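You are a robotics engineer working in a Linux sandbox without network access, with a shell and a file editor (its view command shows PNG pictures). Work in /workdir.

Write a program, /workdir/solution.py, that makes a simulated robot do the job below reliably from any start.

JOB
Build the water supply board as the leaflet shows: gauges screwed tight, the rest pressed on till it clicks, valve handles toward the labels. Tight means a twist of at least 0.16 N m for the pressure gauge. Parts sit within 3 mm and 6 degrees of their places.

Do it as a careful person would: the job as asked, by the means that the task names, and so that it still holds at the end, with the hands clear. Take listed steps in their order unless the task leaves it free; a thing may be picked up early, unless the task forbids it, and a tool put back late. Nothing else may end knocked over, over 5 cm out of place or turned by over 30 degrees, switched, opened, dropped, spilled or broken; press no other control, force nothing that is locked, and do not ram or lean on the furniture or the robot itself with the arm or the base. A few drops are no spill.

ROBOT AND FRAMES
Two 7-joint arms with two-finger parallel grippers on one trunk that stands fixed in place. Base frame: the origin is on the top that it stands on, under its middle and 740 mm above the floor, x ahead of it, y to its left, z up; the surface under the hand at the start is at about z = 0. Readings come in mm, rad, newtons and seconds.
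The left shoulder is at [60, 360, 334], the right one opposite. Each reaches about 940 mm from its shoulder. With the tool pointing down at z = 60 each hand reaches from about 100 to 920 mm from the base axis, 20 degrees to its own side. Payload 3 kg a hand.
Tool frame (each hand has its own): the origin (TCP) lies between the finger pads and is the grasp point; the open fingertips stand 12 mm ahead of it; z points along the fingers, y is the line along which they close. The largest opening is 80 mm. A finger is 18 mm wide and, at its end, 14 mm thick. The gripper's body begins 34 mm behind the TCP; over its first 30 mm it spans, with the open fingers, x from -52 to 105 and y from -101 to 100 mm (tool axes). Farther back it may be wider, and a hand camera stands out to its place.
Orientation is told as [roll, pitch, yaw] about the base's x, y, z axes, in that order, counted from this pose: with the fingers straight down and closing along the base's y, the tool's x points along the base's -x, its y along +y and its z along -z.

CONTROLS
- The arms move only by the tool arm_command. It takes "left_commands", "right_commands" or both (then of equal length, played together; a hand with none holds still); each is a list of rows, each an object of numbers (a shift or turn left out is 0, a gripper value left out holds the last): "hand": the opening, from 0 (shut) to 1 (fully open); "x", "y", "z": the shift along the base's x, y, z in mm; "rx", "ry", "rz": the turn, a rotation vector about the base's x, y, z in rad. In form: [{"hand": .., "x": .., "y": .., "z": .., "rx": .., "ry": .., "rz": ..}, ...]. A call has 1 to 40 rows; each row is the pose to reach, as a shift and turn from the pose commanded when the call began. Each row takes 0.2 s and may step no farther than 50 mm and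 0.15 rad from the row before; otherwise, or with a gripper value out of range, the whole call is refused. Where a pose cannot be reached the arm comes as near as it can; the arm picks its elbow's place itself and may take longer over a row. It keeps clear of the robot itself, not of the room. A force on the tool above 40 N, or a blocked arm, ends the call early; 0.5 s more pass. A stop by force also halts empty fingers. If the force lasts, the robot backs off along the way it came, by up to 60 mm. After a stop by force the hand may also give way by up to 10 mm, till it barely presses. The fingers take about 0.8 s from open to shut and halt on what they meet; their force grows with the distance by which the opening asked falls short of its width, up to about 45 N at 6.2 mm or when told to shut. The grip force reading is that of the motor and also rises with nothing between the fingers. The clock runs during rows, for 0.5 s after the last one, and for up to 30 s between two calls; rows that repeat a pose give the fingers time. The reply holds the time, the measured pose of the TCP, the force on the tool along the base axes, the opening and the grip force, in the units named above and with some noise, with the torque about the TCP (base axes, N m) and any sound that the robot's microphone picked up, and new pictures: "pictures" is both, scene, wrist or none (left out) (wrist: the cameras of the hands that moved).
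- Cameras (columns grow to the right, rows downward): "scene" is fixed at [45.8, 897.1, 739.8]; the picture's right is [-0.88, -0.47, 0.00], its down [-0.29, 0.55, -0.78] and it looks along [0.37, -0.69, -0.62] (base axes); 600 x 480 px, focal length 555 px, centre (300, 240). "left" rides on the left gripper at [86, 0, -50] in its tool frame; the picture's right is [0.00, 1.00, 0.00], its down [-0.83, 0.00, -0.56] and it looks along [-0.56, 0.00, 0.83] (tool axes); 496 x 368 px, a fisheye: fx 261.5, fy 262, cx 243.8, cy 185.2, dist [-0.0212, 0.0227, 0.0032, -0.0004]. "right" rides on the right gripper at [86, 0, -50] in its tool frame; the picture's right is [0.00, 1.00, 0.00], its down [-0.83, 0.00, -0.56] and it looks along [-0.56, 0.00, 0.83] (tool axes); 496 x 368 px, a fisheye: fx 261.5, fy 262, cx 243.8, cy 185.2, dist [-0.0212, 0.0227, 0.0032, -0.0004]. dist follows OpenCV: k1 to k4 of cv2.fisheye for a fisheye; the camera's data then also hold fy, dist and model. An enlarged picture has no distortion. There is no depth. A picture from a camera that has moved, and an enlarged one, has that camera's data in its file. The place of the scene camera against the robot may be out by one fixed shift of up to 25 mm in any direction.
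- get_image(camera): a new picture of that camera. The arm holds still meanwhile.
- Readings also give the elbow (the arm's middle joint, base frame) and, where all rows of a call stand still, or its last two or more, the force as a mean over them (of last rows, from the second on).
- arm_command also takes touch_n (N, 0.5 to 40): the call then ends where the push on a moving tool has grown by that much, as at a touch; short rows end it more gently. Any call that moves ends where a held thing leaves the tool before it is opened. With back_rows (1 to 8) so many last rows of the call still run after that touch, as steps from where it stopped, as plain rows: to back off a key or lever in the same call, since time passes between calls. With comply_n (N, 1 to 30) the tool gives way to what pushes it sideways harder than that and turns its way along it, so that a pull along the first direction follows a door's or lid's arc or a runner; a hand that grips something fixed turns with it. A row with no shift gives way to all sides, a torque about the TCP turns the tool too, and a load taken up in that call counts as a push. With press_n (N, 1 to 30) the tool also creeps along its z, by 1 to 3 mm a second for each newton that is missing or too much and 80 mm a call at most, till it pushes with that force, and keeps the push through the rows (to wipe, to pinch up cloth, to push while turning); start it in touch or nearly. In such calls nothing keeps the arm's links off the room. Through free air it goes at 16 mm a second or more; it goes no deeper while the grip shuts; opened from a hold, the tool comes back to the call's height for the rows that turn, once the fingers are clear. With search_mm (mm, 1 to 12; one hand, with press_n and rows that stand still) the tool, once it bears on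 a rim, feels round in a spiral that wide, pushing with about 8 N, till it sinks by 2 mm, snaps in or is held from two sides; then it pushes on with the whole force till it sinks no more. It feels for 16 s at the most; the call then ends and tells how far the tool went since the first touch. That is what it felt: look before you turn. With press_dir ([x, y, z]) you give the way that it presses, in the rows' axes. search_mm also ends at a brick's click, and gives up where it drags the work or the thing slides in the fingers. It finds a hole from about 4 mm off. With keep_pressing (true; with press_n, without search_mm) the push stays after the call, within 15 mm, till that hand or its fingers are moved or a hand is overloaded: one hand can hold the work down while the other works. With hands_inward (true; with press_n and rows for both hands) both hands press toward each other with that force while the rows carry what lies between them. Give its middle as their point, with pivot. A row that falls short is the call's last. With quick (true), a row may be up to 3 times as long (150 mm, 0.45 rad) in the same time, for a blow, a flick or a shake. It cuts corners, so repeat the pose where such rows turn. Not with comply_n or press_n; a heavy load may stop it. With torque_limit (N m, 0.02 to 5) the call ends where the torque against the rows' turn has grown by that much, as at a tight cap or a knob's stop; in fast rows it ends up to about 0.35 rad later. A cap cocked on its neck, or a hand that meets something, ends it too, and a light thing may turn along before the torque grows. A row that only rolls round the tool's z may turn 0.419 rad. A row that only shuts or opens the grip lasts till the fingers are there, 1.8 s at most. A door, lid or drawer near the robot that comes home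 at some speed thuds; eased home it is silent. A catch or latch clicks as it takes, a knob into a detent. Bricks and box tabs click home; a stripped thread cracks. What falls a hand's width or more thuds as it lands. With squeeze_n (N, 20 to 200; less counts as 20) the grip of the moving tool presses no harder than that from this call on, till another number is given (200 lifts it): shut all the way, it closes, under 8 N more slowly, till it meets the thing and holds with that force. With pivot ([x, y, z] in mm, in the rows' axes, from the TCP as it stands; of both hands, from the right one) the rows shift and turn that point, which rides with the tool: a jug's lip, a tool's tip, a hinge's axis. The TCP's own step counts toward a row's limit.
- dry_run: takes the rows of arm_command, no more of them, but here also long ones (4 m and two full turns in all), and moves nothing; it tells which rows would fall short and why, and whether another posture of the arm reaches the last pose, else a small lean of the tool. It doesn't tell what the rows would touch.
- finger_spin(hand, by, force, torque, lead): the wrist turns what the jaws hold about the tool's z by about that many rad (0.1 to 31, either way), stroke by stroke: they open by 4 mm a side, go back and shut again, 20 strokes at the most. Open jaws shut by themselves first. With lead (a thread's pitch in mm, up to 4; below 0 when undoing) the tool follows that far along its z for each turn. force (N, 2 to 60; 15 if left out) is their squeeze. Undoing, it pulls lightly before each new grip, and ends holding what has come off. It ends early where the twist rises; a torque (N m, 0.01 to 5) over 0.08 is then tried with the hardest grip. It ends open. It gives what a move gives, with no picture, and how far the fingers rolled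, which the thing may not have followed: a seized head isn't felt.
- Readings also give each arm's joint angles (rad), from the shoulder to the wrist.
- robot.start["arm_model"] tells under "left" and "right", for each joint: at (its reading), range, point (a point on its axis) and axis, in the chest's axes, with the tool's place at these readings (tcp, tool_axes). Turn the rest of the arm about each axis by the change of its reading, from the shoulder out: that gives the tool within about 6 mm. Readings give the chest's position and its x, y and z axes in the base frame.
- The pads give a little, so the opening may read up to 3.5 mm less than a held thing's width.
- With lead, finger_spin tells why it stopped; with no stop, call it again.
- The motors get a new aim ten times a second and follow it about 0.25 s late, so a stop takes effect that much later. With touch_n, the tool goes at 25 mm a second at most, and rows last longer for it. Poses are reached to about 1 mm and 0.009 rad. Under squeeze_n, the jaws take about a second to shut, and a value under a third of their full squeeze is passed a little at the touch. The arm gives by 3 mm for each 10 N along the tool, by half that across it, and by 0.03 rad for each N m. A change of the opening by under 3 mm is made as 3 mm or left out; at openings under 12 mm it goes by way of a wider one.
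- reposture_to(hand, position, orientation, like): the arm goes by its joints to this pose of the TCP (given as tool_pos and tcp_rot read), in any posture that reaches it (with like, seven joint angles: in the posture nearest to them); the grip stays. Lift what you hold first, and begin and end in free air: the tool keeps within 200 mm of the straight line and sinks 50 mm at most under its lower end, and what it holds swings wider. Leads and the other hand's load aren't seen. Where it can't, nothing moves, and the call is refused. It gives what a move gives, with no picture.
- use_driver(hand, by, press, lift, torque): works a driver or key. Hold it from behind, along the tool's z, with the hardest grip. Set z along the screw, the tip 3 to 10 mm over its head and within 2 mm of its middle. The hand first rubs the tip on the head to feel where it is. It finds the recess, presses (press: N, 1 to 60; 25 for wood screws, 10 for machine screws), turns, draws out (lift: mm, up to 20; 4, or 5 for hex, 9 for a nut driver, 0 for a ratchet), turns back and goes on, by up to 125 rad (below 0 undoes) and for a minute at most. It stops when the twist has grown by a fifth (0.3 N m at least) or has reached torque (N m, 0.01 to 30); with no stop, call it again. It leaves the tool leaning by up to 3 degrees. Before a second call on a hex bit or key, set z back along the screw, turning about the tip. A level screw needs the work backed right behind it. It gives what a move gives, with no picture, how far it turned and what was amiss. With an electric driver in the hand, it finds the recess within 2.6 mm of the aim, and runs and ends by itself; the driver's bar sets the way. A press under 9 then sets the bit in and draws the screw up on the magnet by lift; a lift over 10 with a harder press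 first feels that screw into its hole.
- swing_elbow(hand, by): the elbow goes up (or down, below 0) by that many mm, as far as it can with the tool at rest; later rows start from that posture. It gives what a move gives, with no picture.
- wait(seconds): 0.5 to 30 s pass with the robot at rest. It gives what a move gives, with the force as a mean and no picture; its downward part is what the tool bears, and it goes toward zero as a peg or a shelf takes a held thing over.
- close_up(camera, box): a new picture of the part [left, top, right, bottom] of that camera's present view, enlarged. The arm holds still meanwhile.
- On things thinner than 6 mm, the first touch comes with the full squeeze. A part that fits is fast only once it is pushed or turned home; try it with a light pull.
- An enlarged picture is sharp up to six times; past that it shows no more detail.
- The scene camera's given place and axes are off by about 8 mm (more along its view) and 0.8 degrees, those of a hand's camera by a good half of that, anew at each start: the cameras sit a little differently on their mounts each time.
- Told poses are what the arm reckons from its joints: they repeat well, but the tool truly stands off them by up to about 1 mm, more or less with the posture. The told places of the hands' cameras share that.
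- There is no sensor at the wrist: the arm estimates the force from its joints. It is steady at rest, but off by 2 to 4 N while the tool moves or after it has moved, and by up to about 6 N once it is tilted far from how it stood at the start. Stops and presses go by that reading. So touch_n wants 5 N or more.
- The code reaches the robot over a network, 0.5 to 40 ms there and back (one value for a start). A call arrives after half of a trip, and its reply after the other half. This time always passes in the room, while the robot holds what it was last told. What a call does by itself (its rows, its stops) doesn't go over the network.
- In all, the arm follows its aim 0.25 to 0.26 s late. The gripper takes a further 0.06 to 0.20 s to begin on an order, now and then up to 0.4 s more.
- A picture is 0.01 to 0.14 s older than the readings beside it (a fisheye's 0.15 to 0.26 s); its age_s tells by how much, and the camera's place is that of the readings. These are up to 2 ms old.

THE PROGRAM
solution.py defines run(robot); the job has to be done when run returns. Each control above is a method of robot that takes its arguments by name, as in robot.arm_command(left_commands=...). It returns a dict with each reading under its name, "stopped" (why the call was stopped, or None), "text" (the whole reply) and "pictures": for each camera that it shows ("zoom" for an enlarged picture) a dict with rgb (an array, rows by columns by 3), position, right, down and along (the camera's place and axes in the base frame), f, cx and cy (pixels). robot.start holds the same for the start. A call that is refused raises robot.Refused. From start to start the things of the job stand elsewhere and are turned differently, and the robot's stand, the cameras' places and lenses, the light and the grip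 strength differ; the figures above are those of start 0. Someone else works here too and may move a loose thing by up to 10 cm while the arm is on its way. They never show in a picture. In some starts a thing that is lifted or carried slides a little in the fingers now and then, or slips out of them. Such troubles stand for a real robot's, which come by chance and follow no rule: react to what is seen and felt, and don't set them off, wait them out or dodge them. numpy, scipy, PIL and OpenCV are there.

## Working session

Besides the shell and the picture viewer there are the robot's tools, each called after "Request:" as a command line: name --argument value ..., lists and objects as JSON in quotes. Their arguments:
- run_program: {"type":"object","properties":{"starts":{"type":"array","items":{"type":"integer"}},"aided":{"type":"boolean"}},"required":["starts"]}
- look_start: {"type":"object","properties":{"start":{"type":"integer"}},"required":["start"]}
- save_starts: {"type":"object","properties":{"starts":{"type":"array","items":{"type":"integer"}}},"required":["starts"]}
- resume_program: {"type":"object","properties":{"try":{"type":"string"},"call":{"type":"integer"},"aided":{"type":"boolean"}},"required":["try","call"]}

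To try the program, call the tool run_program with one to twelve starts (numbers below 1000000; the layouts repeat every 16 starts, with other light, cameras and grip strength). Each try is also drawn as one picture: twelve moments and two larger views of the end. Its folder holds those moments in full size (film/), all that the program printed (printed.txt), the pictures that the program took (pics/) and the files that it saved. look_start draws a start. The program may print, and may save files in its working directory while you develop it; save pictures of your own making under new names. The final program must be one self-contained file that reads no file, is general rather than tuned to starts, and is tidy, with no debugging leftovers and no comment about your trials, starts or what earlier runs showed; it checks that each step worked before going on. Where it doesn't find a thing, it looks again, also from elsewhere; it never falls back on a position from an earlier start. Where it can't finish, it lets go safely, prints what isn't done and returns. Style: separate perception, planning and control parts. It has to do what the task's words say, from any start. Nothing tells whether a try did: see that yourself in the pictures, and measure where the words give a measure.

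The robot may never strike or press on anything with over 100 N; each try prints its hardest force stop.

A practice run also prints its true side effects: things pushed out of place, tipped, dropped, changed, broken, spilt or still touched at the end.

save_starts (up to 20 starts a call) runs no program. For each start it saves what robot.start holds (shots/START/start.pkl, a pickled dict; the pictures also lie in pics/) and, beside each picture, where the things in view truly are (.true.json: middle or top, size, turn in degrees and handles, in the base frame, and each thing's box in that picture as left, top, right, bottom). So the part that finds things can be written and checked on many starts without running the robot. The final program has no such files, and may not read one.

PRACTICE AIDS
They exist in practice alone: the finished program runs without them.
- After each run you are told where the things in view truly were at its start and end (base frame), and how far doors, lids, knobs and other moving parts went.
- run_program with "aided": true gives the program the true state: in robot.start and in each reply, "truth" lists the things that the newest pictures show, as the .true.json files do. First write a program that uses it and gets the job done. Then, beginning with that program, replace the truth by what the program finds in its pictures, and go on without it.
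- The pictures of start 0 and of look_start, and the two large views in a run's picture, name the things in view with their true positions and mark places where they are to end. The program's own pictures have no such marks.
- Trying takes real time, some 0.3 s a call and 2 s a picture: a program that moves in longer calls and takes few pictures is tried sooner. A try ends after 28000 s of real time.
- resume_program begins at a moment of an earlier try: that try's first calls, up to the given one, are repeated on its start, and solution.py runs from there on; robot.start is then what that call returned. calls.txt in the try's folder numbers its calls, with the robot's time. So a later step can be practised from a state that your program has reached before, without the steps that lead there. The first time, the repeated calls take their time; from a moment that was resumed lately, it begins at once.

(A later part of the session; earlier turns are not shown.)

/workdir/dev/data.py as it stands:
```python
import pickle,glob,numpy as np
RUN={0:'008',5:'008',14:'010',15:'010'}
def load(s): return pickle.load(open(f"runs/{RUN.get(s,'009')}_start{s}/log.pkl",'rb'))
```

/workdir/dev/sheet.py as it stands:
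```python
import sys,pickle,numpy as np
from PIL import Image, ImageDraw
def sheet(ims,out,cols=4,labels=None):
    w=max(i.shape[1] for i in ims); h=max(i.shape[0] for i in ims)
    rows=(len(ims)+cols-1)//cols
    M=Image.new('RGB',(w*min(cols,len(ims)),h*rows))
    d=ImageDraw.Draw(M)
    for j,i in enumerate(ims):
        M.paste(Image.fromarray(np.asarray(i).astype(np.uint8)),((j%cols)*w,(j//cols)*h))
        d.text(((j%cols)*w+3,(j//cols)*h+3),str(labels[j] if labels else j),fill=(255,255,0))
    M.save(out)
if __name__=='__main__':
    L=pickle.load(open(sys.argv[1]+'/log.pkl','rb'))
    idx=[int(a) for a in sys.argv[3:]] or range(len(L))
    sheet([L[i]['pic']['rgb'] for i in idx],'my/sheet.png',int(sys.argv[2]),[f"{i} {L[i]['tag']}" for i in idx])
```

```bash
cd /workdir; sed -n 1,330p src/60_job.py
```

```text
# ======================================================================================================
# The job
# ======================================================================================================

class Crew:
    """The two arms at the bench: one works while the other keeps out of the way."""

    def __init__(self, robot):
        self.rig = Rig(robot)
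        self.arms, self.bench = self.rig.arms, None

    def space(self, arm):
        other = self.arms[OTHER[arm.hand]]
        if self.bench is None:
            return Space(arm.hand, None, NOTHING, other.joints, floor=360)
        obstacles = self.bench.obstacles() + (other.part.body if other.load else NOTHING)
        space = Space(arm.hand, self.bench, obstacles, other.joints)
        return space.carrying(arm.load, arm.grasp) if arm.load else space

    def travel(self, arm, posture):
        return arm.travel(self.space(arm), posture)

    def park(self, arm):
        while joint_distance(arm.joints, PARKED) > 0.2 and not self.travel(arm, PARKED):
            if not arm.step_back():
                raise Setback(f'the {arm.hand} arm found no way to its rest')
        arm.trail.clear()

    def rest(self):
        for arm in self.arms.values():
            self.park(arm)

    def use(self, hand):
        self.park(self.arms[OTHER[hand]])
        return self.arms[hand]

    def can_start(self, arm, way):
        """Brings an arm to the start of a way. Returns whether it is there and can follow the way."""
        return self.travel(arm, way.posture) and arm.can_follow(way.poses[1:])

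    def come_down(self, arm, ways):
        """Brings an arm over the end of the first way that it can follow. Returns that end, or None."""
        for way in itertools.islice(ways, 6):
            if self.can_start(arm, way):
                arm.way = way
                arm.move(way.poses[1])
                return way.poses[2]
        return None


class Scout:
    """Looks about, and keeps what is known of the bench up to date."""

    def __init__(self, crew):
        self.crew, self.pitches = crew, itertools.cycle((210, 210, 170))

    @property
    def bench(self):
        return self.crew.bench

    def scenery(self):
        return self.bench.furniture() if self.bench else NOTHING

    def aim(self, arm, points, distance, earlier=(), blockers=NOTHING, **limits):
        """Brings the arm's camera to where it sees the points. Returns whether it could."""
        other = self.crew.arms[OTHER[arm.hand]]
        blockers += self.scenery() + TRUNK + arm_body(other.hand, other.joints)
        posture = plan_look(self.crew.space(arm), arm.joints, points, distance, blockers,
                            [view.eye for view in earlier], **limits)
        arm.open(80)
        return posture is not None and self.crew.travel(arm, posture)

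    def get_bearings(self):
        """Finds the board, and learns from its labels how the cameras really sit."""
        for arm in self.crew.arms.values():
            arm.rise_to(max(430, arm.pose[2, 3]))
        for hand, (x, y) in itertools.product(HANDS, ((330, 0), (400, 200), (400, -200))):
            arm = self.crew.use(hand)
            if not self.aim(arm, np.array([(x, y, 0.0)]), 530, elevations=(72, 86)):
                continue
            board = find_board(arm.picture())
            if board is None:
                continue
            self.crew.bench = Bench(board)
            views = [view for hand in HANDS for view in self.view_labels(self.crew.use(hand))]
            self.bench.board, scores = calibrate(board, views)
            if np.median(scores) > 0.6:
                return
            self.crew.bench = None
        raise Setback('the board was not found')

    def view_labels(self, arm):
        side, views = SIDE[arm.hand], []
        for y, distance, azimuth in ((0, 400, 180), (110, 210, 180), (-100, 210, 180), (-100, 210, 270),
                                     (0, 400, 270), (110, 210, 90), (0, 380, 90), (0, 210, 30)):
            centre = carry(self.bench.board, (-40, side * y, BOARD_TOP))
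            if self.aim(arm, centre[None], distance, azimuths=[side * azimuth + k for k in (0, -20, 20)]):
                views.append(arm.close_up(centre, 0.68 * distance))
        return views

    def search(self, near=None):
        """Looks for the parts that are missing: near a point first, then all over the bench."""
        for around in ([] if near is None else [near]) + [None]:
            if any(map(self.bench.missing, KINDS_OF_PART)):
                self.survey(around)

    def survey(self, around):
        """Looks over the bench, or over all near a point, square by square and from two sides."""
        bench, pitch = self.bench, next(self.pitches)
        centres = [centre + BOARD_TOP * UP for centre in bench.grid(pitch, pitch / 2)
                   if around is None or np.abs(centre - around)[:2].max() < 250]
        tiles = [Tile(centre, pitch / 2, bench.furniture() + TRUNK) for centre in centres]
        for hand in HANDS:
            for tile in sorted(tiles, key=lambda tile: -SIDE[hand] * tile.centre[1]):
                for _ in range(3 if SIDE[hand] * tile.centre[1] > -60 else 0):
                    if tile.is_seen() or not self.aim(self.crew.use(hand), tile.unseen(), 2 * pitch, tile.views,
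                                                      elevations=(62, 78)):
                        break
                    arm = self.crew.arms[hand]
                    sight = arm.sight(self.scenery())
                    for other in tiles:
                        if other is tile or other.gains_by(sight):
                            other.add(arm.close_up(other.centre, other.half + 60, self.scenery()))
        self.interpret([tile for tile in tiles if tile.views], around is None)

    def interpret(self, tiles, is_whole):
        """Brings the list of loose parts up to date from the tiles of a survey."""
        if not tiles:
            return
        bench = self.bench
        bench.loose = [part for part in bench.loose
                       if not (part.kind in FITTINGS and any(tile.holds(part.centre) for tile in tiles))]
        views = [view for tile in tiles for view in tile.views]
        centres = np.array([tile.centre for tile in tiles])
        middle = (centres.min(0) + centres.max(0)) / 2
        overview = Patch(middle, np.abs(centres - middle).max() + 200, 5, views, bench.things()).merge()
        if is_whole:
            found = find_pegboard(overview, views, BOARD_BASE.moved(bench.board) + bench.furniture())
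            bench.pegboard = NOTHING if found is None else PEGBOARD.moved(found)
        bench.loose += find_parts(overview, views, bench.things(), filter(bench.missing, HEADERS.values()))
        for tile in tiles:
            bench.loose += tile.parts(views, bench.things(), FITTINGS)

    def examine(self, part, hand):
        """Looks at a loose part and its neighbours from close by. Returns the part as it is now known."""
        bench, kind = self.bench, part.kind
        tile = Tile(part.centre, kind.radius + 45, NOTHING)
        standing = sum((other.body for other in bench.fitted.values()), NOTHING)
        for hand, distance in itertools.product((hand, OTHER[hand]), (210, 210, 310)):
            if len(tile.views) < 2:
                arm = self.crew.use(hand)
                if self.aim(arm, carry(part.pose, kind.samples), distance + kind.radius, tile.views, standing):
                    tile.add(arm.close_up(tile.centre, tile.half + 45, self.scenery()))
        if not tile.views:
            return part
        kinds = FITTINGS if kind in FITTINGS else [kind]
        bench.loose = [other for other in bench.loose if not (other.kind in kinds and tile.holds(other.centre))]
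        found = tile.parts(tile.views, bench.things(), kinds)
        bench.loose += found
        alike = [other for other in found if other.kind is kind]
        if not alike:
            raise Setback(f'the {kind.name} is no longer where it was', part.centre)
        return min(alike, key=lambda other: np.linalg.norm(other.centre - part.centre))

    def recheck(self, arm, part):
        """Takes a last look at a loose part from just over it."""
        view = arm.close_up(part.centre, part.kind.radius + 15, self.scenery())
        T, score = fit_pose(part.kind.body, part.pose, [view], self.bench.things([part]).near(part.centre, 200),
                            (3, 3, 0.3, 0.001, 0.001, 0.1), (4, 3, 2, 1.2))
        if score < 0.25:
            raise Setback(f'the {part.kind.name} has moved', part.centre)
        part.pose = T

    def check_grip(self, arm, *helpers):
        """Sees how the part really lies in a hand. Returns that hand's view of it, and whether that is sure."""
        part = arm.part
        views = [each.close_up(part.centre, part.kind.radius + 25) for each in (arm, *helpers)]
        T, score = fit_held(part, arm.pose, views, self.bench.things().near(part.centre, 100))
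        if score > SURE_HOLD:
            arm.grasp = replace(arm.grasp, local=inverse(T) @ arm.pose)
        return views[0], score > SURE_HOLD

    def sight_seat(self, arm, place):
        """The pose that the held part is to get, as the hand's camera sees it from just over the place."""
        view, is_sure = self.check_grip(arm)
        if not is_sure:
            raise Setback(f'the {place.kind.name} sits badly in the {arm.hand} hand')
        seat = find_seat(self.bench, place, view, arm.part.body)
        return seat @ turn(UP, heading((inverse(seat) @ arm.part.pose)[:3, 0])) if place.kind.is_round else seat

    def inspect(self, arm, place):
        """The pose of a place as the hand's camera sees it, and that of the part on it or None."""
        part = self.bench.fitted[place]
        view = arm.close_up(part.centre, part.kind.radius + 25)
        seat = find_seat(self.bench, place, view)
        return seat, find_seated(part.kind, seat, view, self.bench.things([part]).near(part.centre, 200))

    def review(self, places):
        """Looks at the board from well above it. Returns those of the places on which it misses the part."""
        doubtful = set(places)
        for hand, azimuth in itertools.product(HANDS, (180, 120)):
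            if doubtful:
                arm, azimuths = self.crew.use(hand), [SIDE[hand] * azimuth + k for k in (0, -20, 20)]
                if self.aim(arm, self.bench.finished().centres, 450, azimuths=azimuths, elevations=(66, 78)):
                    doubtful = {place for place in doubtful if self.inspect(arm, place)[1] is None}
        return doubtful


class Handler:
    """Picks parts up, passes them from hand to hand and puts them down."""

    def __init__(self, crew, scout):
        self.crew, self.scout, self.bench, self.tried = crew, scout, crew.bench, []

    def picks(self, part, finals=None):
        """Ways to pick a part up: those first that haven't been tried."""
        spare = []
        for pick in plan_picks(self.bench, part, self.bench.obstacles([part]), finals):
            times = sum(map(pick.resembles, self.tried))
            if times == 0:
                yield pick
            elif times == 1:
                spare.append(pick)
        yield from spare

    def fetch(self, place):
        """Gets a part for the place into a hand, held so that it can be fitted. Returns that arm."""
        finals = seating_grasps(self.bench, place)
        for _ in range(5):
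            part = self.scout.examine(*self.choose(place.kind, finals))
            arm = self.pick_up(self.picks(part, finals))
            if arm:
                return arm if arm.grasp.upright else self.hand_over(arm, finals[OTHER[arm.hand]])
            self.make_room(part)
        raise Setback(f'no {place.kind.name} could be gripped')

    def choose(self, kind, finals):
        """The part to take next, and the hand to look at it with. Those near the board go while there is room."""
        finished = self.bench.finished()

        def rank(part):
            failures = sum(np.linalg.norm(pick.part.centre - part.centre) < 25 for pick in self.tried)
            return failures, finished.distance(part.centre, 2000)

        parts = sorted((part for part in self.bench.loose if part.kind is kind), key=rank)
        if not parts:
            raise Setback(f'no {kind.name} was found')
        for part in parts:
            for pick in self.picks(part, finals):
                return part, pick.hand
        part = next(filter(self.first_to_move, parts), parts[0])
        return part, nearer_hand(part.centre)

    def pick_up(self, picks):
        """Lifts a part in the first of these ways that an arm can follow. Returns that arm, or None."""
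        for pick in itertools.islice(picks, 6):
            self.tried.append(pick)
            arm, part = self.crew.use(pick.hand), pick.part
            arm.open(pick.grasp.opening)
            if self.crew.come_down(arm, [pick.way]) is not None:
                self.scout.recheck(arm, part)
                arm.move(above(pick.grasp.tool(part), 38))
                arm.take(part, pick.grasp)
                self.bench.loose.remove(part)
                arm.leave()
                if pick.grasp.skew:
                    self.scout.check_grip(arm)
                return arm
        return None

    def hand_over(self, giver, finals):
        """Passes the part to the other hand, which takes it from above. Returns that arm."""
        crew, taker = self.crew, self.crew.arms[OTHER[giver.hand]]
        taker.open(finals[0].opening)
        meetings = plan_meetings(self.bench, giver.hand, giver.load, giver.grasp, finals, giver.joints)
        for meeting in itertools.islice(meetings, 8):
            if crew.can_start(giver, meeting.giving) and crew.can_start(taker, meeting.taking):
                break
            crew.park(taker)
        else:
            raise Setback('the hands found no way to meet')
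        grasp, stand_off = meeting.grasp, taker.pose
        try:
            taker.move(taker.pose @ shift(z=20))
            _, is_sure = self.scout.check_grip(giver, taker)
            if not (is_sure and taking_grasps([grasp], giver.grasp, 0.3)):
                raise Setback(f'the {giver.load.name} has shifted too far to be passed on')
            taker.move(giver.part.pose @ grasp.local @ shift(z=-38))
            taker.take(giver.part, grasp)
        except Setback:
            taker.move(taker.pose @ shift(z=-min(40.0, taker.short_of(stand_off))), stand_off)
            raise
        try:
            giver.open(giver.grasp.opening)
        finally:
            giver.move(giver.pose @ STAND_OFF)
        crew.park(giver)
        return taker

    def put_down(self, arm):
        """Lays the held part on a free spot from where it can be taken well."""
        bench, kind = self.bench, arm.load
        self.crew.use(arm.hand)
        self.scout.check_grip(arm)
        place = min((place for place in PLACES if place.kind is kind), key=lambda place: place in bench.fitted)
        finals = seating_grasps(bench, place)
        for rest in resting_poses(kind, arm.grasp):
            ways = plan_put_downs(bench, self.crew.space(arm), kind, arm.grasp, rest, arm.pose[:3, 3], finals)
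            T = self.crew.come_down(arm, ways)
            if T is not None:
                break
        else:
            raise Setback(f'there was no room to put the {kind.name} down')
        if arm.feel(shift(z=-8) @ T) > 13:
            arm.feel(shift(z=-8) @ T, 12)
        bench.loose.append(arm.part)
        arm.open(arm.grasp.opening)
        arm.leave()

    def first_to_move(self, part):
        """The part itself if it can be gripped; else the nearest neighbour that can, unless that is no use."""
        if not any(plan_picks(self.bench, part, self.bench.obstacles(self.bench.loose))):
            return None
        near = [other for other in self.bench.loose if other.body.distance(part.centre, 200) < 130]
        near.sort(key=lambda other: np.linalg.norm(other.centre - part.centre))
        return next((other for other in near if any(self.picks(other))), None)

    def make_room(self, part):
```

```bash
cd /workdir; sed -n 330,570p src/60_job.py
```

```text
    def make_room(self, part):
        """Moves a part that can't be taken as it lies to a free spot, or else one of its neighbours."""
        first = self.first_to_move(part)
        arm = first and self.pick_up(self.picks(part if first is part else self.examined(first)))
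        if not arm:
            raise Setback(f'the {part.kind.name} could not be gripped', part.centre)
        self.put_down(arm)

    def examined(self, part):
        return self.scout.examine(part, nearer_hand(part.centre))

    def clear_board(self):
        """Moves aside the fittings that would be in the way, or out of reach, once the board is full."""
        for _ in range(10):
            part = next((part for part in self.bench.loose
                         if gets_shut_in(self.bench, part) and self.first_to_move(part)), None)
            if part is None:
                return
            part = self.examined(part)
            if gets_shut_in(self.bench, part):
                self.make_room(part)


class Fitter:
    """Fits the parts, and makes good what goes wrong."""

    def __init__(self, crew, scout):
        self.crew, self.scout, self.bench = crew, scout, crew.bench
        self.handler, self.fast, self.done = Handler(crew, scout), set(), set()
        self.old_clicks, self.turned = 0, {}

    def build(self):
        for place in PLACES:
            if place.kind not in FITTINGS or HEADER_PLACES[place.row] in self.done:
                self.persist(self.handler.clear_board, 4)
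                self.persist(lambda: self.fit(place), 8)

    def finish(self):
        """Empties the hands, takes them clear of the board and sees that all is still on it."""
        self.persist(self.crew.rest, 3)
        for arm in self.crew.arms.values():
            if arm.load:
                arm.let_go()
        self.done -= self.scout.review(self.done)

    def persist(self, task, attempts):
        """Tries a task again after each setback, once the hands are free and all parts are accounted for."""
        trouble = None
        for _ in range(attempts):
            try:
                self.free_hands()
                if trouble:
                    self.scout.search(trouble.where)
                return task()
            except Setback as setback:
                print(f'Setback: {setback}.')
                trouble = setback

    def free_hands(self):
        for arm in self.crew.arms.values():
            arm.leave()
        for arm in self.crew.arms.values():
            if arm.load:
                self.handler.put_down(arm)

    def has_clicked(self):
        return self.crew.rig.clicks > self.old_clicks

    def fit(self, place):
        """Puts a part on its place, unless one is there, and works on it till it is fast and seen to be right.

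        A valve no longer turns once it has clicked, so it is set straight before it is pushed home.
        """
        arm = self.come_back(place) if place in self.bench.fitted else self.put_on(place)
        for attempt in range(6):
            seat, found = self.scout.inspect(arm, place)
            askew = 0.0 if found is None else difference(seat, found)[1][2]
            if place.kind is not GAUGE and self.has_clicked():
                self.fast.add(place)
            if place in self.fast:
                if abs(askew) < 7 * DEG:
                    self.done.add(place)
                return arm.leave()
            if found is None:
                del self.bench.fitted[place]
                raise Setback(f'the {place.name} did not stay in its place', seat[:3, 3])
            if place.kind is GAUGE:
                self.screw_in(arm, place, found)
            elif place.kind in VALVES.values() and abs(askew) > (2 + attempt / 2) * DEG:
                self.straighten(arm, place, found, askew)
            else:
                self.push_home(arm, place, found)
            arm.rise_to(arm.way.poses[1][2, 3])
        raise Setback(f'the {place.name} is not yet as it should be')

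    def come_over(self, arm, grasp, place):
        ways = plan_seatings(self.bench, self.crew.space(arm), grasp, place, arm.joints)
        return self.crew.come_down(arm, sorted(ways, key=lambda way: way.cost)) is not None

    def come_back(self, place):
        """Brings an empty hand over a part that is on its place. Returns that arm."""
        for hand, grasps in seating_grasps(self.bench, place).items():
            if grasps:
                arm = self.crew.use(hand)
                arm.grasp = max(grasps, key=lambda grasp: grasp.merit)
                arm.open(arm.grasp.opening)
                if self.come_over(arm, arm.grasp, place):
                    return arm
        raise Setback(f'no arm could get back to the {place.name}')

    def put_on(self, place):
        """Fetches a part and sets it on its place, pressing all but a valve as far as the grip allows.

        Returns the arm, which has let go and stands over the part.
        """
        arm = self.handler.fetch(place)
        if not self.come_over(arm, arm.grasp, place):
            raise Setback(f'the {arm.hand} arm could not bring the {place.name} to its place')
        self.old_clicks = self.crew.rig.clicks
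        try:
            self.set_on(arm, place)
            if not (self.has_clicked() or place.kind in VALVES.values()):
                arm.press(8 if place.kind is GAUGE else 22, 2)
            arm.ease()
            arm.open(arm.grasp.opening)
        finally:
            if not arm.load:
                self.bench.fitted[place] = Part(place.kind, self.bench.seat(place))
        arm.rise_to(arm.way.poses[1][2, 3])
        return arm

    def set_on(self, arm, place):
        for _ in range(3):
            T = self.line_up(arm, place)
            if self.enter_port(arm, T) if place.kind is GAUGE else self.slide_on(arm, place, T):
                return
            arm.rise_to(T[2, 3] + 45)
        raise Setback(f'the {place.name} would not go on')

    def line_up(self, arm, place):
        """Brings the held part just over its place. Returns the tool pose at which it will be home."""
        for _ in range(3):
            T = self.scout.sight_seat(arm, place) @ arm.grasp.local
            move, rotation = difference(above(T), arm.pose)
            arm.move(above(T))
            if np.linalg.norm(move) < 3 and np.linalg.norm(rotation) < 2 * DEG:
                break
        return T

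    def slide_on(self, arm, place, T):
        """Lowers the held part toward the tool pose T. Returns whether it went well past the rim."""
        rim = T[2, 3] + place.rim - place.seat[2, 3]
        arm.move(shift(z=rim + 8 - T[2, 3]) @ T)
        arm.feel(shift(z=-2) @ T)
        if arm.pose[2, 3] > rim - 7:
            arm.press(12, 1, search_mm=5)
            arm.ease()
        return arm.pose[2, 3] < rim - 7 or self.has_clicked()

    def enter_port(self, arm, T):
        """Touches a port's rim with the held gauge, and then lowers it in. Returns whether it went below the rim."""
        beside = T @ shift(y=5)
        arm.move(shift(z=16) @ beside)
        arm.feel(beside)
        rim = arm.pose[2, 3]
        arm.rise_to(rim + 3)
        arm.move(shift(z=rim + 3 - T[2, 3]) @ T)
        arm.feel(T)
        if arm.pose[2, 3] > rim - 2:
            arm.press(10, 1, search_mm=5)
            arm.ease()
        return arm.pose[2, 3] < rim - 2

    def push_home(self, arm, place, T):
        """Presses on the part at this pose with the fingertips, harder each time, till it clicks."""
        kind = place.kind
        top = pose(carry(T, (*kind.upright[0][:2], kind.height)), arm.pose[:3, :3]) @ shift(z=-FINGERTIP)
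        arm.move(shift(z=10) @ top)
        arm.shut()
        arm.feel(shift(z=-3) @ top)
        for depth in (0, 3, 5, 7, 9):
            if not self.has_clicked():
                arm.press(30, 2)
                if depth:
                    arm.shove(depth)
                arm.ease()
        arm.move(shift(z=10) @ top)
        arm.open(arm.grasp.opening)

    def grip_on_place(self, arm, place, T):
        """Grips the part that stands at this pose from straight above."""
        part = Part(place.kind, T)
        tool = pose(carry(T, arm.grasp.point), axes_from(-UP, arm.pose[:3, 0]))
        arm.move(shift(z=30) @ tool)
        arm.take(part, replace(arm.grasp, local=inverse(T) @ tool, width=place.kind.upright[1]))
        arm.load = None

    def straighten(self, arm, place, T, askew):
        """Turns back a valve that stands askew at this pose."""
        self.grip_on_place(arm, place, T)
        arm.twist(-askew, 0.4)
        arm.open(arm.grasp.opening)

    def screw_in(self, arm, place, T):
        """Screws a gauge that stands in its port tight. One that binds too early is taken out again."""
        self.grip_on_place(arm, place, T)
        arm.press(8, 1.6)
        turned, is_tight = arm.screw(30, GAUGE_TORQUE)
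        self.turned[place] = self.turned.get(place, 0) + turned
        if is_tight and self.turned[place] > GAUGE_TURNS:
            self.fast.add(place)
        elif is_tight:
            arm.screw(-self.turned.pop(place) - 2 * np.pi, 2 * GAUGE_TORQUE)
            arm.shut()
            arm.load = GAUGE
            del self.bench.fitted[place]
            raise Setback(f'the {place.name} bound before it was home')
        arm.open(arm.grasp.opening)


def run(robot):
    done = set()
    crew = Crew(robot)
    try:
        scout = Scout(crew)
        scout.get_bearings()
        scout.search()
        fitter = Fitter(crew, scout)
        done = fitter.done
        fitter.build()
        fitter.finish()
    except Setback as setback:
        print(f'Gave up: {setback}.')
    left = [place.name for place in PLACES if place not in done]
    print(f'Not done: {", ".join(left)}.' if left else 'The water supply board is built.')
```

```bash
cd /workdir; cat dev/jb.py dev/lg.py dev/v3.py dev/v1.py dev/mk.sh dev/hooks.py dev/j2.sh; ls runs | tail -30; ls runs/034* | head -40
```

```text
exec(open('/workdir/dev/lib.py').read())
class Job:
    def __init__(s,run):
        s.dir=sorted(glob.glob(f'/workdir/runs/{run}*'))[-1]; D=pickle.load(open(s.dir+'/job.pkl','rb')); s.log,s.fits,s.surveys,s.calls=D['log'],D['fits'],D['surveys'],D.get('calls')
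        s.snaps=pickle.load(open(s.dir+'/snaps.pkl','rb')); s.cal={h:Calibration(*map(np.copy,s.snaps[0]['cal'][h])) for h in HANDS}; s.board=s.snaps[0]['board']
    def view(s,i,cover=None,cal=None):
        e=s.log[i]; pic=dict(e['pic'],rgb=cv2.imdecode(e['pic']['rgb'],1))
        v=View(pic,s.tool(i),(cal or s.cal)[e['cam']],cover_of(e['state'])+TRUNK if cover is None else cover); v.index=i; v.cam=e['cam']; return v
    def tool(s,i,h=None):
        e=s.log[i]; st=e['state']; h=h or e['cam']
        return pose(st[h+'_tool_pos'],Rotation.from_euler('xyz',st[h+'_tcp_rot']).as_matrix())@FINGERS_DOWN
    def fit(s,k):
        f=s.fits[k]; return dict(f,body=unplain(f['body']),others=unplain(f['others']),views=[s.view(v[0],unplain(v[3])) for v in f['views']])
    def show(s,k,size=400,T=None,half=None):
        f=s.fit(k); b=f['body'].moved(f['T1'] if T is None else T); c=b.corners(); 
        return [overlay(v,[b],((c.min(0)+c.max(0))/2,half or 0.75*np.ptp(c,axis=0).max()),size,f['others']) for v in f['views']]
    def bench(s,k):
        n=s.snaps[k]; b=Bench(n['board']); b.pegboard=unplain(n['peg']); by={x.name:x for x in KINDS_OF_PART}
        b.loose=[Part(by[a],T) for a,T in n['loose']]; b.fitted={PLACES[i]:Part(PLACES[i].kind,T) for i,T in n['fitted'].items()}; return b
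def unplain(l): return Body(Solid(*a) for a in l)
def recal(J):
    for c in J.cal.values(): c.offset=np.zeros(6)
    n=[i for i,e in enumerate(J.log) if e['tag']=='close_up'][:16]
    J.board,sc=calibrate(J.board,[J.view(i) for i in n]); return J.board
def kind_of(f):
    return next(k for k in KINDS_OF_PART if len(k.body.solids)==len(f['body'].solids) and all(a.colour==b.colour for a,b in zip(k.body.solids,f['body'].solids)))
def truth_for(J,i,p):
    ts=[t for t in J.log[i]['truth'] or [] if KINDS.get(t['name']) is p.kind]
    return min(ts,key=lambda t:np.linalg.norm(p.centre-t['centre'])) if ts else None
import sys,re,glob
# lg.py run [from_call to_call]
d=sorted(glob.glob(f'/workdir/runs/{sys.argv[1]}*'))[-1]; a,b=(map(int,sys.argv[2:4]) if len(sys.argv)>3 else (0,10**9)); ref=0
for l in open(d+'/log.txt'):
    m=re.match(r' *(\d+) +(\d+) +(\d+)',l)
    if m and not a<=int(m[1])<=b: continue
    if 'every row is in reach' in l or 'changed by as much' in l or re.search(r'  (shut|ease) ',l) or re.search(r' take \w+ .* = None',l) and 0: continue
    if 'found no way there' in l: ref+=1; continue
    l=re.sub(r'stopped \((left|right) hand\): |\(the readings are from.*| = None','',l.rstrip()); l=re.sub(r'\[ +','[',l); l=re.sub(r'(?<=\S) +',' ',l[16:]) if m else l
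    l=l.replace('. ',' ').replace('.]',']').replace(' ]',']').replace('-0 ','0 ').replace('-0]','0]').replace('right','R').replace('left','L')
    print((f'{m[1]} {m[3]}s' if m else '')+(f' ({ref} refused)' if ref else ''),l[:int(sys.argv[4]) if len(sys.argv)>4 else 190]); ref=0
# v3.py run from to x y z [half] : crops of all the views in that call range that show the point
import sys; exec(open('/workdir/dev/jb.py').read())
rows=[]
for spec in sys.argv[1:]:
    run,a,b,x,y,z=spec.split(','); J=Job(run); P=np.array([x,y,z],float); V=[]
    for i,e in enumerate(J.log):
        if int(a)<=e['n']<=int(b):
            v=J.view(i)
            if v.shows(P,25) and not v.hides(P[None])[0]: V.append(v)
    V=sorted(V,key=lambda v:v.grain(P))[:4]
    ims=[overlay(v,[],(P,60),320) for v in V]
    for im,v in zip(ims,V): cv2.putText(im,f'{v.index} {(v.eye-P).round()}',(3,12),0,.4,(255,255,0))
    rows.append(np.hstack(ims+[0*ims[0]]*(4-len(ims))))
    print([t for t in J.log[V[0].index]['truth'] if np.linalg.norm(P-t['centre'])<50])
cv2.imwrite('/workdir/my/o.png',np.vstack(rows)[...,::-1])
# v1.py run fit... : overlays of fits
import sys; exec(open('/workdir/dev/jb.py').read())
J=Job(sys.argv[1]); ims=[]
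for k in sys.argv[2:]: ims+=J.show(int(k),380)
rows=[np.hstack(ims[i:i+4]+[0*ims[0]]*(4-len(ims[i:i+4]))) for i in range(0,len(ims),4)]
cv2.imwrite('/workdir/my/o.png',np.vstack(rows)[...,::-1])
#!/bin/bash
cd /workdir; cat src/*.py dev/hooks.py "$@" > solution.py; python -m py_compile solution.py && wc -l solution.py


# ---- development hooks ----
import pickle as _pk, time as _tm, functools as _ft, traceback as _tb
np.set_printoptions(precision=1,suppress=True,linewidth=200)
_LOG=[]; _CALLS=[]; _FITS=[]; _T0=_tm.time(); _S={'t':0,'n':0,'truth':None,'depth':0}
_F=open('log.txt','w')
_KINDS={'hot ball valve':VALVES['red'],'cold ball valve':VALVES['blue'],'brass end stop':STOP,'pressure gauge':GAUGE,'hot water header':HEADERS['red'],'cold water header':HEADERS['blue']}
def _say(*a): print('%4d %5.0f %5.0f'%(_S['n'],_S['t'],_tm.time()-_T0),' '*_S['depth'],*a,file=_F,flush=True)
_print=print
def print(*a,**k):
    if 'file' not in k: _say('PRINT',*a)
    _print(*a,**k)
_call=Rig.call
def _logged(self,control,**a):
    class R:
        Refused=self.robot.Refused
    robot=self.robot
    def f(**a):
        try: r=getattr(robot,control)(**a)
        except robot.Refused as e:
            _CALLS.append((_S['n'],control,a,None)); _say('[refused]',control,str(e)[:200],np.round(a.get('like',[]),2).tolist()); raise
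        _S['n']+=1; _CALLS.append((_S['n'],control,a,{k:v for k,v in r.items() if k not in('pictures','text','truth')}))
        _S['t']=r.get('time_s',_S['t'])
        if control in('get_image','close_up'):
            pic=list(r['pictures'].values())[0]; _S['truth']=r.get('truth')
            _LOG.append(dict(pic=pic,cam=a['camera'],tag=control,n=_S['n'],state={k:v for k,v in {**self.readings,**r}.items() if k.startswith(('left_','right_'))},truth=r.get('truth')))
            pic['index']=len(_LOG)-1
        else:
            odd=[f'{k}: {str(v)[:130]}' for k,v in r.items() if 'short' in k or 'reach' in k or k=='heard' or (k=='stopped' and v)]
            if control=='finger_spin' or 'search_mm' in a: odd.append(' | '.join(l for l in r['text'].split('\n') if not l.startswith(('left_','right_','chest','time')))[:400])
            if odd: _say('[%s]'%control,*odd)
        return r
    setattr(R,control,staticmethod(f)); self.robot=R
    try: return _call(self,control,**a)
    finally: self.robot=robot
Rig.call=_logged
_vinit=View.__init__
def _vi(self,picture,*a,**k):
    _vinit(self,picture,*a,**k); self.index=picture.get('index')
View.__init__=_vi
def _tilt(T): return angle_between(T[:3,2],UP)/DEG
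def _vs_truth(p):
    ts=[t for t in _S['truth'] or [] if _KINDS.get(t['name']) is p.kind]
    if not ts: return ''
    t=min(ts,key=lambda t:np.linalg.norm(p.centre-t['centre']))
    return f"err{p.centre-t['centre']} tilt {_tilt(p.pose):.0f}/{t['tilt']}"+(f" turn {t.get('yaw')}" if p.kind in VALVES.values() and t['tilt']<20 else '')
def _d(x):
    if isinstance(x,Part): return f'<{x.kind.name} {x.centre.round().astype(int).tolist()} t{_tilt(x.pose):.0f}>'
    if isinstance(x,Arm): return x.hand
    if isinstance(x,(Place,Kind)): return x.name
    if isinstance(x,Grasp): return f"{'UP' if x.upright else 'side'} w{x.width:.0f}+{x.spare:.0f} at{x.local[:3,3]} m{x.merit:.1f}"+(' SKEW' if x.skew else '')
    if isinstance(x,np.ndarray): return str(x[:3,3])+f't{min(_tilt(x),180-_tilt(x)):.0f}' if x.shape==(4,4) else str(x) if x.size<8 else ''
    if isinstance(x,(float,np.floating)): return f'{x:.2f}'
    if isinstance(x,tuple): return '('+' '.join(map(_d,x))+')'
    if isinstance(x,list) and x and isinstance(x[0],float): return str(np.array(x))
    if isinstance(x,(str,int,bool,np.bool_)) or x is None: return str(x)
    return ''
def _trace(cls,name,after=None,enter=True):
    f=getattr(cls,name)
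    @_ft.wraps(f)
    def g(self,*a,**k):
        head=' '.join(filter(None,[name,_d(self),*map(_d,a),*[f'{n}={_d(v)}' for n,v in k.items()]]))
        if enter: _say(head)
        _S['depth']+=1
        try: r=f(self,*a,**k)
        except Setback as e:
            _S['depth']-=1
            if not hasattr(e,'told'): e.told=True; _say(head,'!!',e)
            raise
        _S['depth']-=1
        if after or not enter: _say('=' if enter else head+' =',_d(r),after(self,r,*a) if after else '')
        return r
    setattr(cls,name,g)
def _state(arm,*a): return f"at {arm.pose[:3,3]} F{arm.reading('force')} w{arm.opening:.1f}"
for _n in ('take','feel','press','shove','ease','screw','shut','twist','let_go'): _trace(Arm,_n,_state,False)
for _n in ('fetch','pick_up','hand_over','put_down','make_room','clear_board'): _trace(Handler,_n)
for _n in ('fit','set_on','push_home','screw_in','straighten','come_back'): _trace(Fitter,_n)
_trace(Scout,'get_bearings',lambda s,r:f'{s.bench.board[:3,3]} {heading(s.bench.board[:3,0])/DEG:.2f}')
_trace(Scout,'survey',lambda s,r,*a:' '.join(map(_d,s.bench.loose)))
_trace(Scout,'examine',lambda s,r,*a:_vs_truth(r)+f' c{r.certainty:.2f}')
_trace(Scout,'recheck',lambda s,r,arm,p:_vs_truth(p)+' '+_S['fit'],False)
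_trace(Scout,'check_grip',lambda s,r,arm,*a:_d(arm.grasp)+' '+_vs_truth(arm.part)+' '+_S['fit'],False)
_trace(Scout,'sight_seat',lambda s,r,arm,pl:f"off{(r-s.bench.seat(pl))[:3,3]} "+_S['fit'],False)
_trace(Scout,'inspect',lambda s,r,arm,pl:_vs_truth(Part(pl.kind,r[0]))+('' if r[1] is None else ' askew %.1f high %.1f #%d'%(difference(*r)[1][2]/DEG,difference(*r)[0][2],len(_FITS))),False)
_swing=Arm.swing
def _sw(self,a,b):
    r=_swing(self,a,b)
    if not r and _CALLS[-1][3] is not None: _say('swing left its line',self.hand,self.joints,a,b)
    return r
Arm.swing=_sw
_travel=Arm.travel
def _tr(self,space,goal):
    r=_travel(self,space,goal)
    if not r: _say('travel failed',self.hand,self.joints,goal)
    return r
Arm.travel=_tr
_fit_pose=fit_pose
def fit_pose(body,T,views,others,spread,*a,**k):
    import sys
    r=_fit_pose(body,T,views,others,spread,*a,**k); who=sys._getframe(1).f_code.co_name
    who="inspect" if who=="find_seated" else who
    if who in("recheck","find_seat","inspect"): _note(who,body,T,views,others,r)
    return r
_fit_held=fit_held
def fit_held(part,tool,views,others,*a,**k):
    r=_fit_held(part,tool,views,others,*a,**k); _note('held',part.kind.body,part.pose,views,others,r,tool=tool); return r
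def _plain(b): return [(s.colour,s.corners,s.frame,s.half,s.is_round) for s in b.solids]
def _note(who,body,T,views,others,r,**more):
    c=body.centres.mean(0); rot=difference(T,r[0])[1]/DEG
    _S['fit']=f'#{len(_FITS)} s{r[1]:.2f} d{carry(r[0],c)-carry(T,c)} r{rot}'
    _FITS.append(dict(who=who,body=_plain(body),T=T,T1=r[0],score=r[1],others=_plain(others),views=[(v.index,v.calibration.offset.copy(),v.calibration.cast,_plain(v.cover)) for v in views],**more))
_interpret=Scout.interpret
def _int(self,tiles,*a):
    _SURVEYS.append(dict(board=self.bench.board,tiles=[(t.centre,[v.index for v in t.views]) for t in tiles],cal={h:(x.calibration.offset,x.calibration.cast) for h,x in self.crew.arms.items()}))
    return _interpret(self,tiles,*a)
_SURVEYS=[]; Scout.interpret=_int
_fit=Fitter.fit
def _snap(self,place):
    b=self.bench
    _SNAPS.append(dict(n=_S['n'],place=PLACES.index(place),board=b.board,peg=_plain(b.pegboard),loose=[(p.kind.name,p.pose) for p in b.loose],fitted={PLACES.index(k):p.pose for k,p in b.fitted.items()},done=[PLACES.index(p) for p in self.done],cal={h:(x.calibration.offset,x.calibration.cast) for h,x in self.crew.arms.items()}))
    _pk.dump(_SNAPS,open('snaps.pkl','wb'))
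    return _fit(self,place)
_SNAPS=[]; Fitter.fit=_snap
_run=run
def run(robot):
    try: _run(robot)
    except Exception: _say(_tb.format_exc()); raise
    finally:
        for e in _LOG: e['pic']=dict(e['pic'],rgb=cv2.imencode('.png',np.ascontiguousarray(e['pic']['rgb']))[1])
        _pk.dump(dict(log=_LOG,calls=_CALLS,fits=_FITS,surveys=_SURVEYS),open('job.pkl','wb'))
_trace(Scout,'review',lambda s,r,*a:' '.join(p.name for p in r))
_trace(Arm,'glide',_state,False)
cd /workdir; export OMP_NUM_THREADS=1 OPENBLAS_NUM_THREADS=1; (timeout 570 python dev/t_j2.py 0 1 2 3 4 5 6 7 > my/ga.txt 2>&1 & timeout 570 python dev/t_j2.py 8 9 10 11 12 13 14 15 > my/gb.txt 2>&1; wait); cat my/ga.txt my/gb.txt | cut -c1-250
032_start39
032_start40
032_start42
032_start44
032_start45
032_start46
033_start40
033_start46
033_start48
033_start49
033_start50
033_start51
033_start52
033_start53
033_start54
033_start55
033_start56
033_start57
034_start58
034_start59
034_start60
034_start61
034_start62
034_start63
034_start64
034_start65
034_start66
034_start67
034_start68
034_start70
runs/034_start58:
calls.txt
film
film.png
job.pkl
log.txt
pics
printed.txt
snaps.pkl
solution.py

runs/034_start59:
calls.txt
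film
film.png
job.pkl
log.txt
pics
printed.txt
snaps.pkl
solution.py

runs/034_start60:
calls.txt
film
film.png
job.pkl
log.txt
pics
printed.txt
snaps.pkl
solution.py

runs/034_start61:
calls.txt
film
film.png
job.pkl
log.txt
pics
```

```bash
cd /workdir; cat dev/t_r1.py dev/ed.py dev/lib.py; df -h /workdir | tail -1; du -sh runs
```

```text
# perception regression: surveys and examines against the truth
import sys; exec(open('/workdir/dev/cases.py').read())
def dd(p): return '%s %s t%.0f c%.2f'%(p.kind.name,p.centre.round().astype(int).tolist(),tilt_of(p.pose),p.certainty)
for run in sys.argv[1:]:
    J=Job(run); t0=time.time(); ix=[i for _,t in J.surveys[0]['tiles'] for i in t]; tr=truths(J,ix)
    bench,_=run_survey(J,0)
    if not tr: print(run,'no truth',[dd(p) for p in bench.loose],flush=True); continue
    print(run,'survey %.0fs'%(time.time()-t0),'MISSED',[(k.name,c.round().tolist(),t) for k,c,t in tr if not any(p.kind is k and np.linalg.norm(p.centre-c)<10 for p in bench.loose)],
      'FALSE',[dd(p) for p in bench.loose if not any(p.kind is k and np.linalg.norm(p.centre-c)<10 for k,c,t in tr)],flush=True)
    seen=[]
    for n,kind,c,ix in examines(J):
        if sum(np.linalg.norm(c-o)<5 for o in seen)>1: continue
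        seen.append(c); tr=truths(J,ix); tile,found,kinds=run_examine(J,n,kind,c,ix)
        miss=[(k.name,x.round().tolist(),t) for k,x,t in tr if k in kinds and tile.holds(x,-5) and x[2]<55 and not any(p.kind is k and np.linalg.norm(p.centre-x)<5 for p in found)]
        false=[dd(p) for p in found if not any(p.kind is k and np.linalg.norm(p.centre-x)<5 for k,x,t in tr)]
        if miss or false: print('   examine',n,kind.name,c,'MISSED',miss,'FALSE',false,flush=True)
def sub(f,a,b,n=1):
    f='/workdir/src/'+f; s=open(f).read(); assert s.count(a)>=1,(f,a); assert n!=1 or s.count(a)==1,('many',f,a); open(f,'w').write(s.replace(a,b))
def between(f,a,b,new):
    p='/workdir/src/'+f; s=open(p).read(); assert s.count(a)==1,(f,a,s.count(a)); i=s.index(a); j=s.index(b,i) if b else len(s); open(p,'w').write(s[:i]+new+s[j:])
import glob,sys,pickle,time
sys.path.insert(0,'/workdir/dev')
for _f in sorted(glob.glob('/workdir/src/*.py')): exec(compile(open(_f).read(),_f,'exec'))
from data import load
from sheet import sheet
np.set_printoptions(precision=2,suppress=True,linewidth=160)
def overlay(view,bodies,crop=None,size=400,others=None,gamma=.75,edges=True):
    """crop=(centre,half) in mm"""
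    if crop is None: lo=np.zeros(2); k=size/view.size.max()
    else:
        r=crop[1]/view.grain(crop[0]); lo=view.project(np.array(crop[0],float))-r; k=size/(2*r)
    im=cv2.warpAffine(view.rgb,np.array([[k,0,-lo[0]*k],[0,k,-lo[1]*k]]),(size,size),flags=cv2.INTER_CUBIC)
    im=np.ascontiguousarray((255*(im/255.)**gamma).astype(np.uint8))
    for b in bodies:
        try: P=outline_points(b,others or NOTHING,view,max(.5,4*view.grain(b.centres.mean(0))/k))[0]
        except ValueError: continue
        for u,v in (view.project(P)-lo)*k: cv2.circle(im,(int(u*16),int(v*16)),12,(0,255,0),-1,shift=4)
    return im
KINDS={'hot ball valve':VALVES['red'],'cold ball valve':VALVES['blue'],'brass end stop':STOP,'pressure gauge':GAUGE,'hot water header':HEADERS['red'],'cold water header':HEADERS['blue']}
def cover_of(state):
    b=NOTHING
    for h in HANDS:
        q=np.array(state[h+'_joint angles']); T=pose(state[h+'_tool_pos'],Rotation.from_euler('xyz',state[h+'_tcp_rot']).as_matrix())@FINGERS_DOWN
        b=b+arm_body(h,q)+hand_body(state[h+'_grip_width']).moved(T)
    return b
def tool_of(e):
    st,h=e['state'],e['cam']; return pose(st[h+'_tool_pos'],Rotation.from_euler('xyz',st[h+'_tcp_rot']).as_matrix())@FINGERS_DOWN
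def tilt_of(T): return angle_between(T[:3,2],UP)/DEG
/dev/vda        252G   12G   70G  15% /
10G	runs
```

```bash
cd /workdir; cat dev/cases.py; export OMP_NUM_THREADS=1 OPENBLAS_NUM_THREADS=1; python dev/lg.py 034_start66 860 1000 220
```

```text
exec(open('/workdir/dev/jb.py').read())
import re
BY={k.name:k for k in KINDS_OF_PART}
def truths(J,ix):
    out=[]
    for i in ix:
        for t in J.log[i]['truth'] or []:
            if t['name'] in KINDS and not any(o[0] is KINDS[t['name']] and np.linalg.norm(o[1]-t['centre'])<6 for o in out): out.append((KINDS[t['name']],np.array(t['centre']),t['tilt']))
    return out
def snap_at(J,n): return max([k for k,s in enumerate(J.snaps) if s['n']<=n] or [0])
def views_of(J,ix,bench):
    V=[J.view(i) for i in ix]
    for v in V: v.cover=v.cover+bench.furniture()
    return V
def examines(J):
    L=open(J.dir+'/log.txt').read().split('\n')
    for a,l in enumerate(L):
        m=re.match(r' *(\d+) .* examine <(.*) (\[.*\]) t(\d+)> \w+$',l)
        if m:
            end=next(int(x.split()[0]) for x in L[a+1:] if re.search(r' = <|examine .* !!',x)); n=int(m[1])
            ix=[i for i,e in enumerate(J.log) if n<e['n']<=end]
            if ix: yield n,BY[m[2]],np.array(eval(m[3]),float),ix
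class FakeCrew: pass
def run_survey(J,k):
    S=J.surveys[k]; ix=[i for _,t in S['tiles'] for i in t]; n=J.log[ix[0]]['n']; bench=J.bench(snap_at(J,n))
    whole=len(S['tiles'])>12; bench.loose=[] if k==0 else [p for p in bench.loose if p.kind in FITTINGS]
    if k==0: bench.fitted={}; bench.pegboard=NOTHING
    V=dict(zip(ix,views_of(J,ix,bench))); tiles=[]
    half=105 if np.abs(S['tiles'][0][0]-S['tiles'][1][0]).max()>190 else 85
    for c,t in S['tiles']: T=Tile(c,half,NOTHING); T.views=[V[i] for i in t]; tiles.append(T)
    crew=FakeCrew(); crew.bench=bench; Scout(crew).interpret(tiles,whole); return bench,ix
def run_examine(J,n,kind,c,ix):
    bench=J.bench(snap_at(J,n)); tile=Tile(c,kind.radius+45,NOTHING); tile.views=views_of(J,ix,bench)
    kinds=FITTINGS if kind in FITTINGS else [kind]; tr=truths(J,ix)
    bench.loose=[p for p in bench.loose if not (p.kind in kinds and tile.holds(p.centre)) and not (p.kind is kind and kind not in FITTINGS)]
    return tile,tile.parts(tile.views,bench.things(),kinds),kinds
861 2556s      recheck R <blue valve [86, 76, 15] t94> err[1.2 0.2 0.2] tilt 94/94 #89 s0.65 d[1.1 -0.6 0.2] r[0 0 1]
863 2560s       feel R [105.5 105.5 18.7]t26 = 0.13 at [105.6 105.5 18.8] F[-0.4 -1.3 1.7] w36.4
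864 2561s      take R <blue valve [87, 75, 15] t94> side w24+12 at[0.8 -2.9 4.3] m8.8 at [105.6 105.9 19.2] F[-0.2 -0.4 0.8] w23.4
865 2566s     hand_over R
880 2609s      check_grip R L = ( True) side w24+12 at[1.3 -3.9 4] m8.8 err[-0.3 -0.2 -0.9] tilt 35/35 #90 s0.80 d[-0.2 1 -0.3] r[0 -0.9 -1.3]
882 2617s       feel L [357 158.6 239.5]t35 = 0.53 at [357.3 159 239.5] F[1.2 -0.3 -1.8] w36.0
883 2619s      take L <blue valve [365, 146, 225] t35> UP w24+12 at[0 0 58] m9.8 at [356.7 158.3 239.5] F[1.3 -0.3 -1.9] w23.2
886 2624s      [arm_command] stopped: stopped in row 2 (R hand): the force on the tool passed its limit at 41 N 
886 2624s     hand_over R !! the R hand ran into something
886 2624s   PRINT Setback: the R hand ran into something.
886 2624s   put_down L
891 2635s    check_grip L = ( True) UP w24+12 at[-1.7 -0.4 56.6] m9.8 err[-0.5 0.1 -0.3] tilt 35/35 #91 s0.94 d[-0.9 0.5 0.6] r[0.2 5.1 -2.7]
900 2658s    feel L [548.7 261.9 48.8]t6 = 9.35 at [548.6 261.2 58.1] F[0.1 -0.5 1.7] w23.2
902 2662s   fit blue valve on stub 3 of the blue header
902 2662s    fetch blue valve on stub 3 of the blue header
902 2662s     examine <blue valve [251, 310, 16] t87> R
912 2679s     = <blue valve [251, 311, 16] t88> err[0.6 0.1 -0.4] tilt 88/88 c0.83
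912 2679s     pick_up
919 2688s      recheck R <blue valve [251, 311, 16] t88> err[0.9 -1.2 -0.4] tilt 88/88 #92 s0.84 d[0.2 -1.3 0] r[0 0 0.4]
921 2691s       feel R [241.1 336.4 19.9]t14 = 0.39 at [241.3 336.7 19.8] F[1.3 -0.6 2.2] w36.0
922 2693s      take R <blue valve [251, 310, 16] t88> side w24+12 at[1.7 -6.5 11.8] m7.3 at [241 336.7 19.7] F[0.2 -1.3 1.6] w23.2
923 2696s     hand_over R
936 2725s      check_grip R L = ( True) side w24+12 at[1.9 -6.2 11.9] m7.3 err[0.3 0.5 0.4] tilt 62/62 #93 s0.73 d[-0.2 -0.3 0.4] r[-0.9 -1.6 -1]
938 2731s       feel L [356.6 157 120.3]t62 = 0.61 at [356.5 156.4 120.4] F[-0.1 0 -2.2] w36.2
939 2733s      take L <blue valve [354, 138, 113] t62> UP w24+12 at[0 0 58] m8.8 at [356.3 156.5 120.3] F[-0.9 0.8 -2.2] w23.0
950 2752s    set_on L blue valve on stub 3 of the blue header
951 2753s      check_grip L = ( True) UP w24+12 at[-0.3 -1.6 60.9] m8.8 err[0.6 -1.5 -0.4] tilt 0/1 turn -92.0 #94 s0.85 d[-0.3 -1.4 -2.9] r[0 0 -1.5]
951 2753s     sight_seat L blue valve on stub 3 of the blue header = [223.5 -227.4 72.5]t0 off[-0.8 -0.4 0] #95 s0.77 d[-0.8 -0.4 0] r[0 0 0]
953 2755s      check_grip L = ( True) UP w24+12 at[-0.4 -1.8 61] m8.8 err[0.8 -1.3 -0.7] tilt 0/1 turn -91.0 #96 s0.83 d[-0.1 -0.2 -0.1] r[0 0 -0.3]
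953 2755s     sight_seat L blue valve on stub 3 of the blue header = [223.8 -227.3 72.5]t0 off[-0.5 -0.4 0] #97 s0.82 d[-0.5 -0.4 0] r[0 0 0]
956 2761s     feel L [224.1 -225.6 131.5]t0 = 2.42 at [224.4 -226.3 133.8] F[0.9 -0.2 2.3] w22.9
959 2763s    inspect L blue valve on stub 3 of the blue header = ([223.4 -226.7 72.5]t0 [224.1 -227 73.6]t0) err[-0.5 0.3 -0.5] tilt 0/0 turn -90.0 askew -1.1 high 1.1 #105
959 2763s    push_home L blue valve on stub 3 of the blue header [224.1 -227 73.6]t0
962 2767s     feel L [224.1 -227 160.6]t0 = 2.82 at [224 -227.5 163.4] F[0.3 -1.2 1.6] w0.0
963 2770s      [arm_command] heard: snap
963 2770s     press L 30 2 at [224.2 -228.6 162.4] F[-2.3 7.5 30.2] w0.0
970 2778s    inspect L blue valve on stub 3 of the blue header = ([223.8 -226.2 72.5]t0 [224.6 -226.6 72.4]t0) err[-0.2 0.8 0.5] tilt 0/0 turn -90.0 askew -1.4 high -0.1 #112
971 2779s   clear_board
971 2779s   fit blue valve on stub 4 of the blue header
971 2779s    fetch blue valve on stub 4 of the blue header
971 2779s     examine <blue valve [540, 266, 40] t0> L
980 2792s     examine <blue valve [540, 266, 40] t0> L !! the blue valve is no longer where it was
980 2792s   PRINT Setback: the blue valve is no longer where it was.
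980 2792s   survey [540 265.7 40.4]
```

```bash
cd /workdir; export OMP_NUM_THREADS=1 OPENBLAS_NUM_THREADS=1; python dev/lg.py 034_start64 760 900 220; python dev/v3.py 034_start64,807,994,266,233,21 034_start66,965,1141,465,302,19
```

```text
769 2296s    set_on L blue valve on stub 1 of the blue header
770 2298s      check_grip L = ( True) UP w24+12 at[0.4 -0.1 57.6] m10.0 err[-0.4 -0.4 0.5] tilt 0/2 turn -92.0 #66 s0.90 d[0.4 0 0.4] r[0 0 -1.6]
770 2298s     sight_seat L blue valve on stub 1 of the blue header = [273.5 43.2 72.3]t0 off[-0.5 -0.2 0] #67 s0.67 d[-0.5 -0.2 0] r[0 0 0]
773 2304s     feel L [273.2 43.3 127.9]t0 = 4.08 at [273.7 43.2 131.9] F[-0.1 1.5 2] w23.1
776 2308s    inspect L blue valve on stub 1 of the blue header = ([273.3 43.3 72.3]t0 [273 43.1 74.1]t0) err[-0.7 0.3 -0.8] tilt 0/0 turn -91.0 askew -1.0 high 1.9 #75
776 2308s    push_home L blue valve on stub 1 of the blue header [273 43.1 74.1]t0
779 2312s     feel L [273 43.1 161.1]t0 = 2.39 at [273.2 42.8 163.5] F[-0.2 2.2 2] w0.0
780 2316s      [arm_command] heard: snap
780 2316s     press L 30 2 at [273.3 42.4 162.3] F[-5.3 9.6 30.3] w0.0
786 2323s    inspect L blue valve on stub 1 of the blue header = ([273.4 43 72.3]t0 [273.2 43.2 72.4]t0) err[-0.5 0 0.2] tilt 0/0 turn -91.0 askew -1.2 high 0.2 #82
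787 2324s   clear_board
787 2324s   fit blue valve on stub 3 of the blue header
787 2324s    fetch blue valve on stub 3 of the blue header
787 2325s     examine <blue valve [235, 274, 21] t94> R
797 2343s     = <blue valve [235, 274, 21] t94> err[1.4 0.6 0.3] tilt 94/94 c0.83
797 2343s     pick_up
802 2349s      recheck R <blue valve [235, 274, 21] t94> err[1 0.4 0.3] tilt 94/94 #82 s0.92 d[-0.3 -0.1 0] r[0 0 0.4]
804 2353s       feel R [233 242.8 27.5]t14 = 0.70 at [232.5 242.4 27.3] F[-1 -0.7 1.4] w35.9
805 2354s      take R <blue valve [235, 273, 21] t94> side w24+12 at[-0.9 3.3 9.1] m9.8 at [232.5 242.5 27.3] F[-0.9 -0.4 1.5] w23.3
806 2357s      [arm_command] stopped: stopped in row 8 (R hand): the held thing L the tool; the commanded pose is now the measured one
806 2357s     pick_up !! the blue valve slipped out of the R hand
806 2357s   PRINT Setback: the blue valve slipped out of the R hand.
807 2358s   survey [325 271.2 102.9]
850 2430s   <red valve [654, 355, 15] t94> <blue valve [487, 562, 15] t94> <end stop [264, 227, 31] t90> <end stop [272, 244, 21] t90> <red valve [334, 355, 24] t94>
850 2430s   survey None
[{'name': 'cold ball valve', 'centre': [266.0, 233.0, 21.0], 'size': [38.0, 44.0, 78.0], 'yaw': 152.0, 'tilt': 111, 'foot_top_z': [-13.0, 55.0]}]
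[{'name': 'cold ball valve', 'centre': [465.0, 302.0, 19.0], 'size': [38.0, 44.0, 78.0], 'yaw': -101.0, 'tilt': 123, 'foot_top_z': [-20.0, 59.0]}]
```

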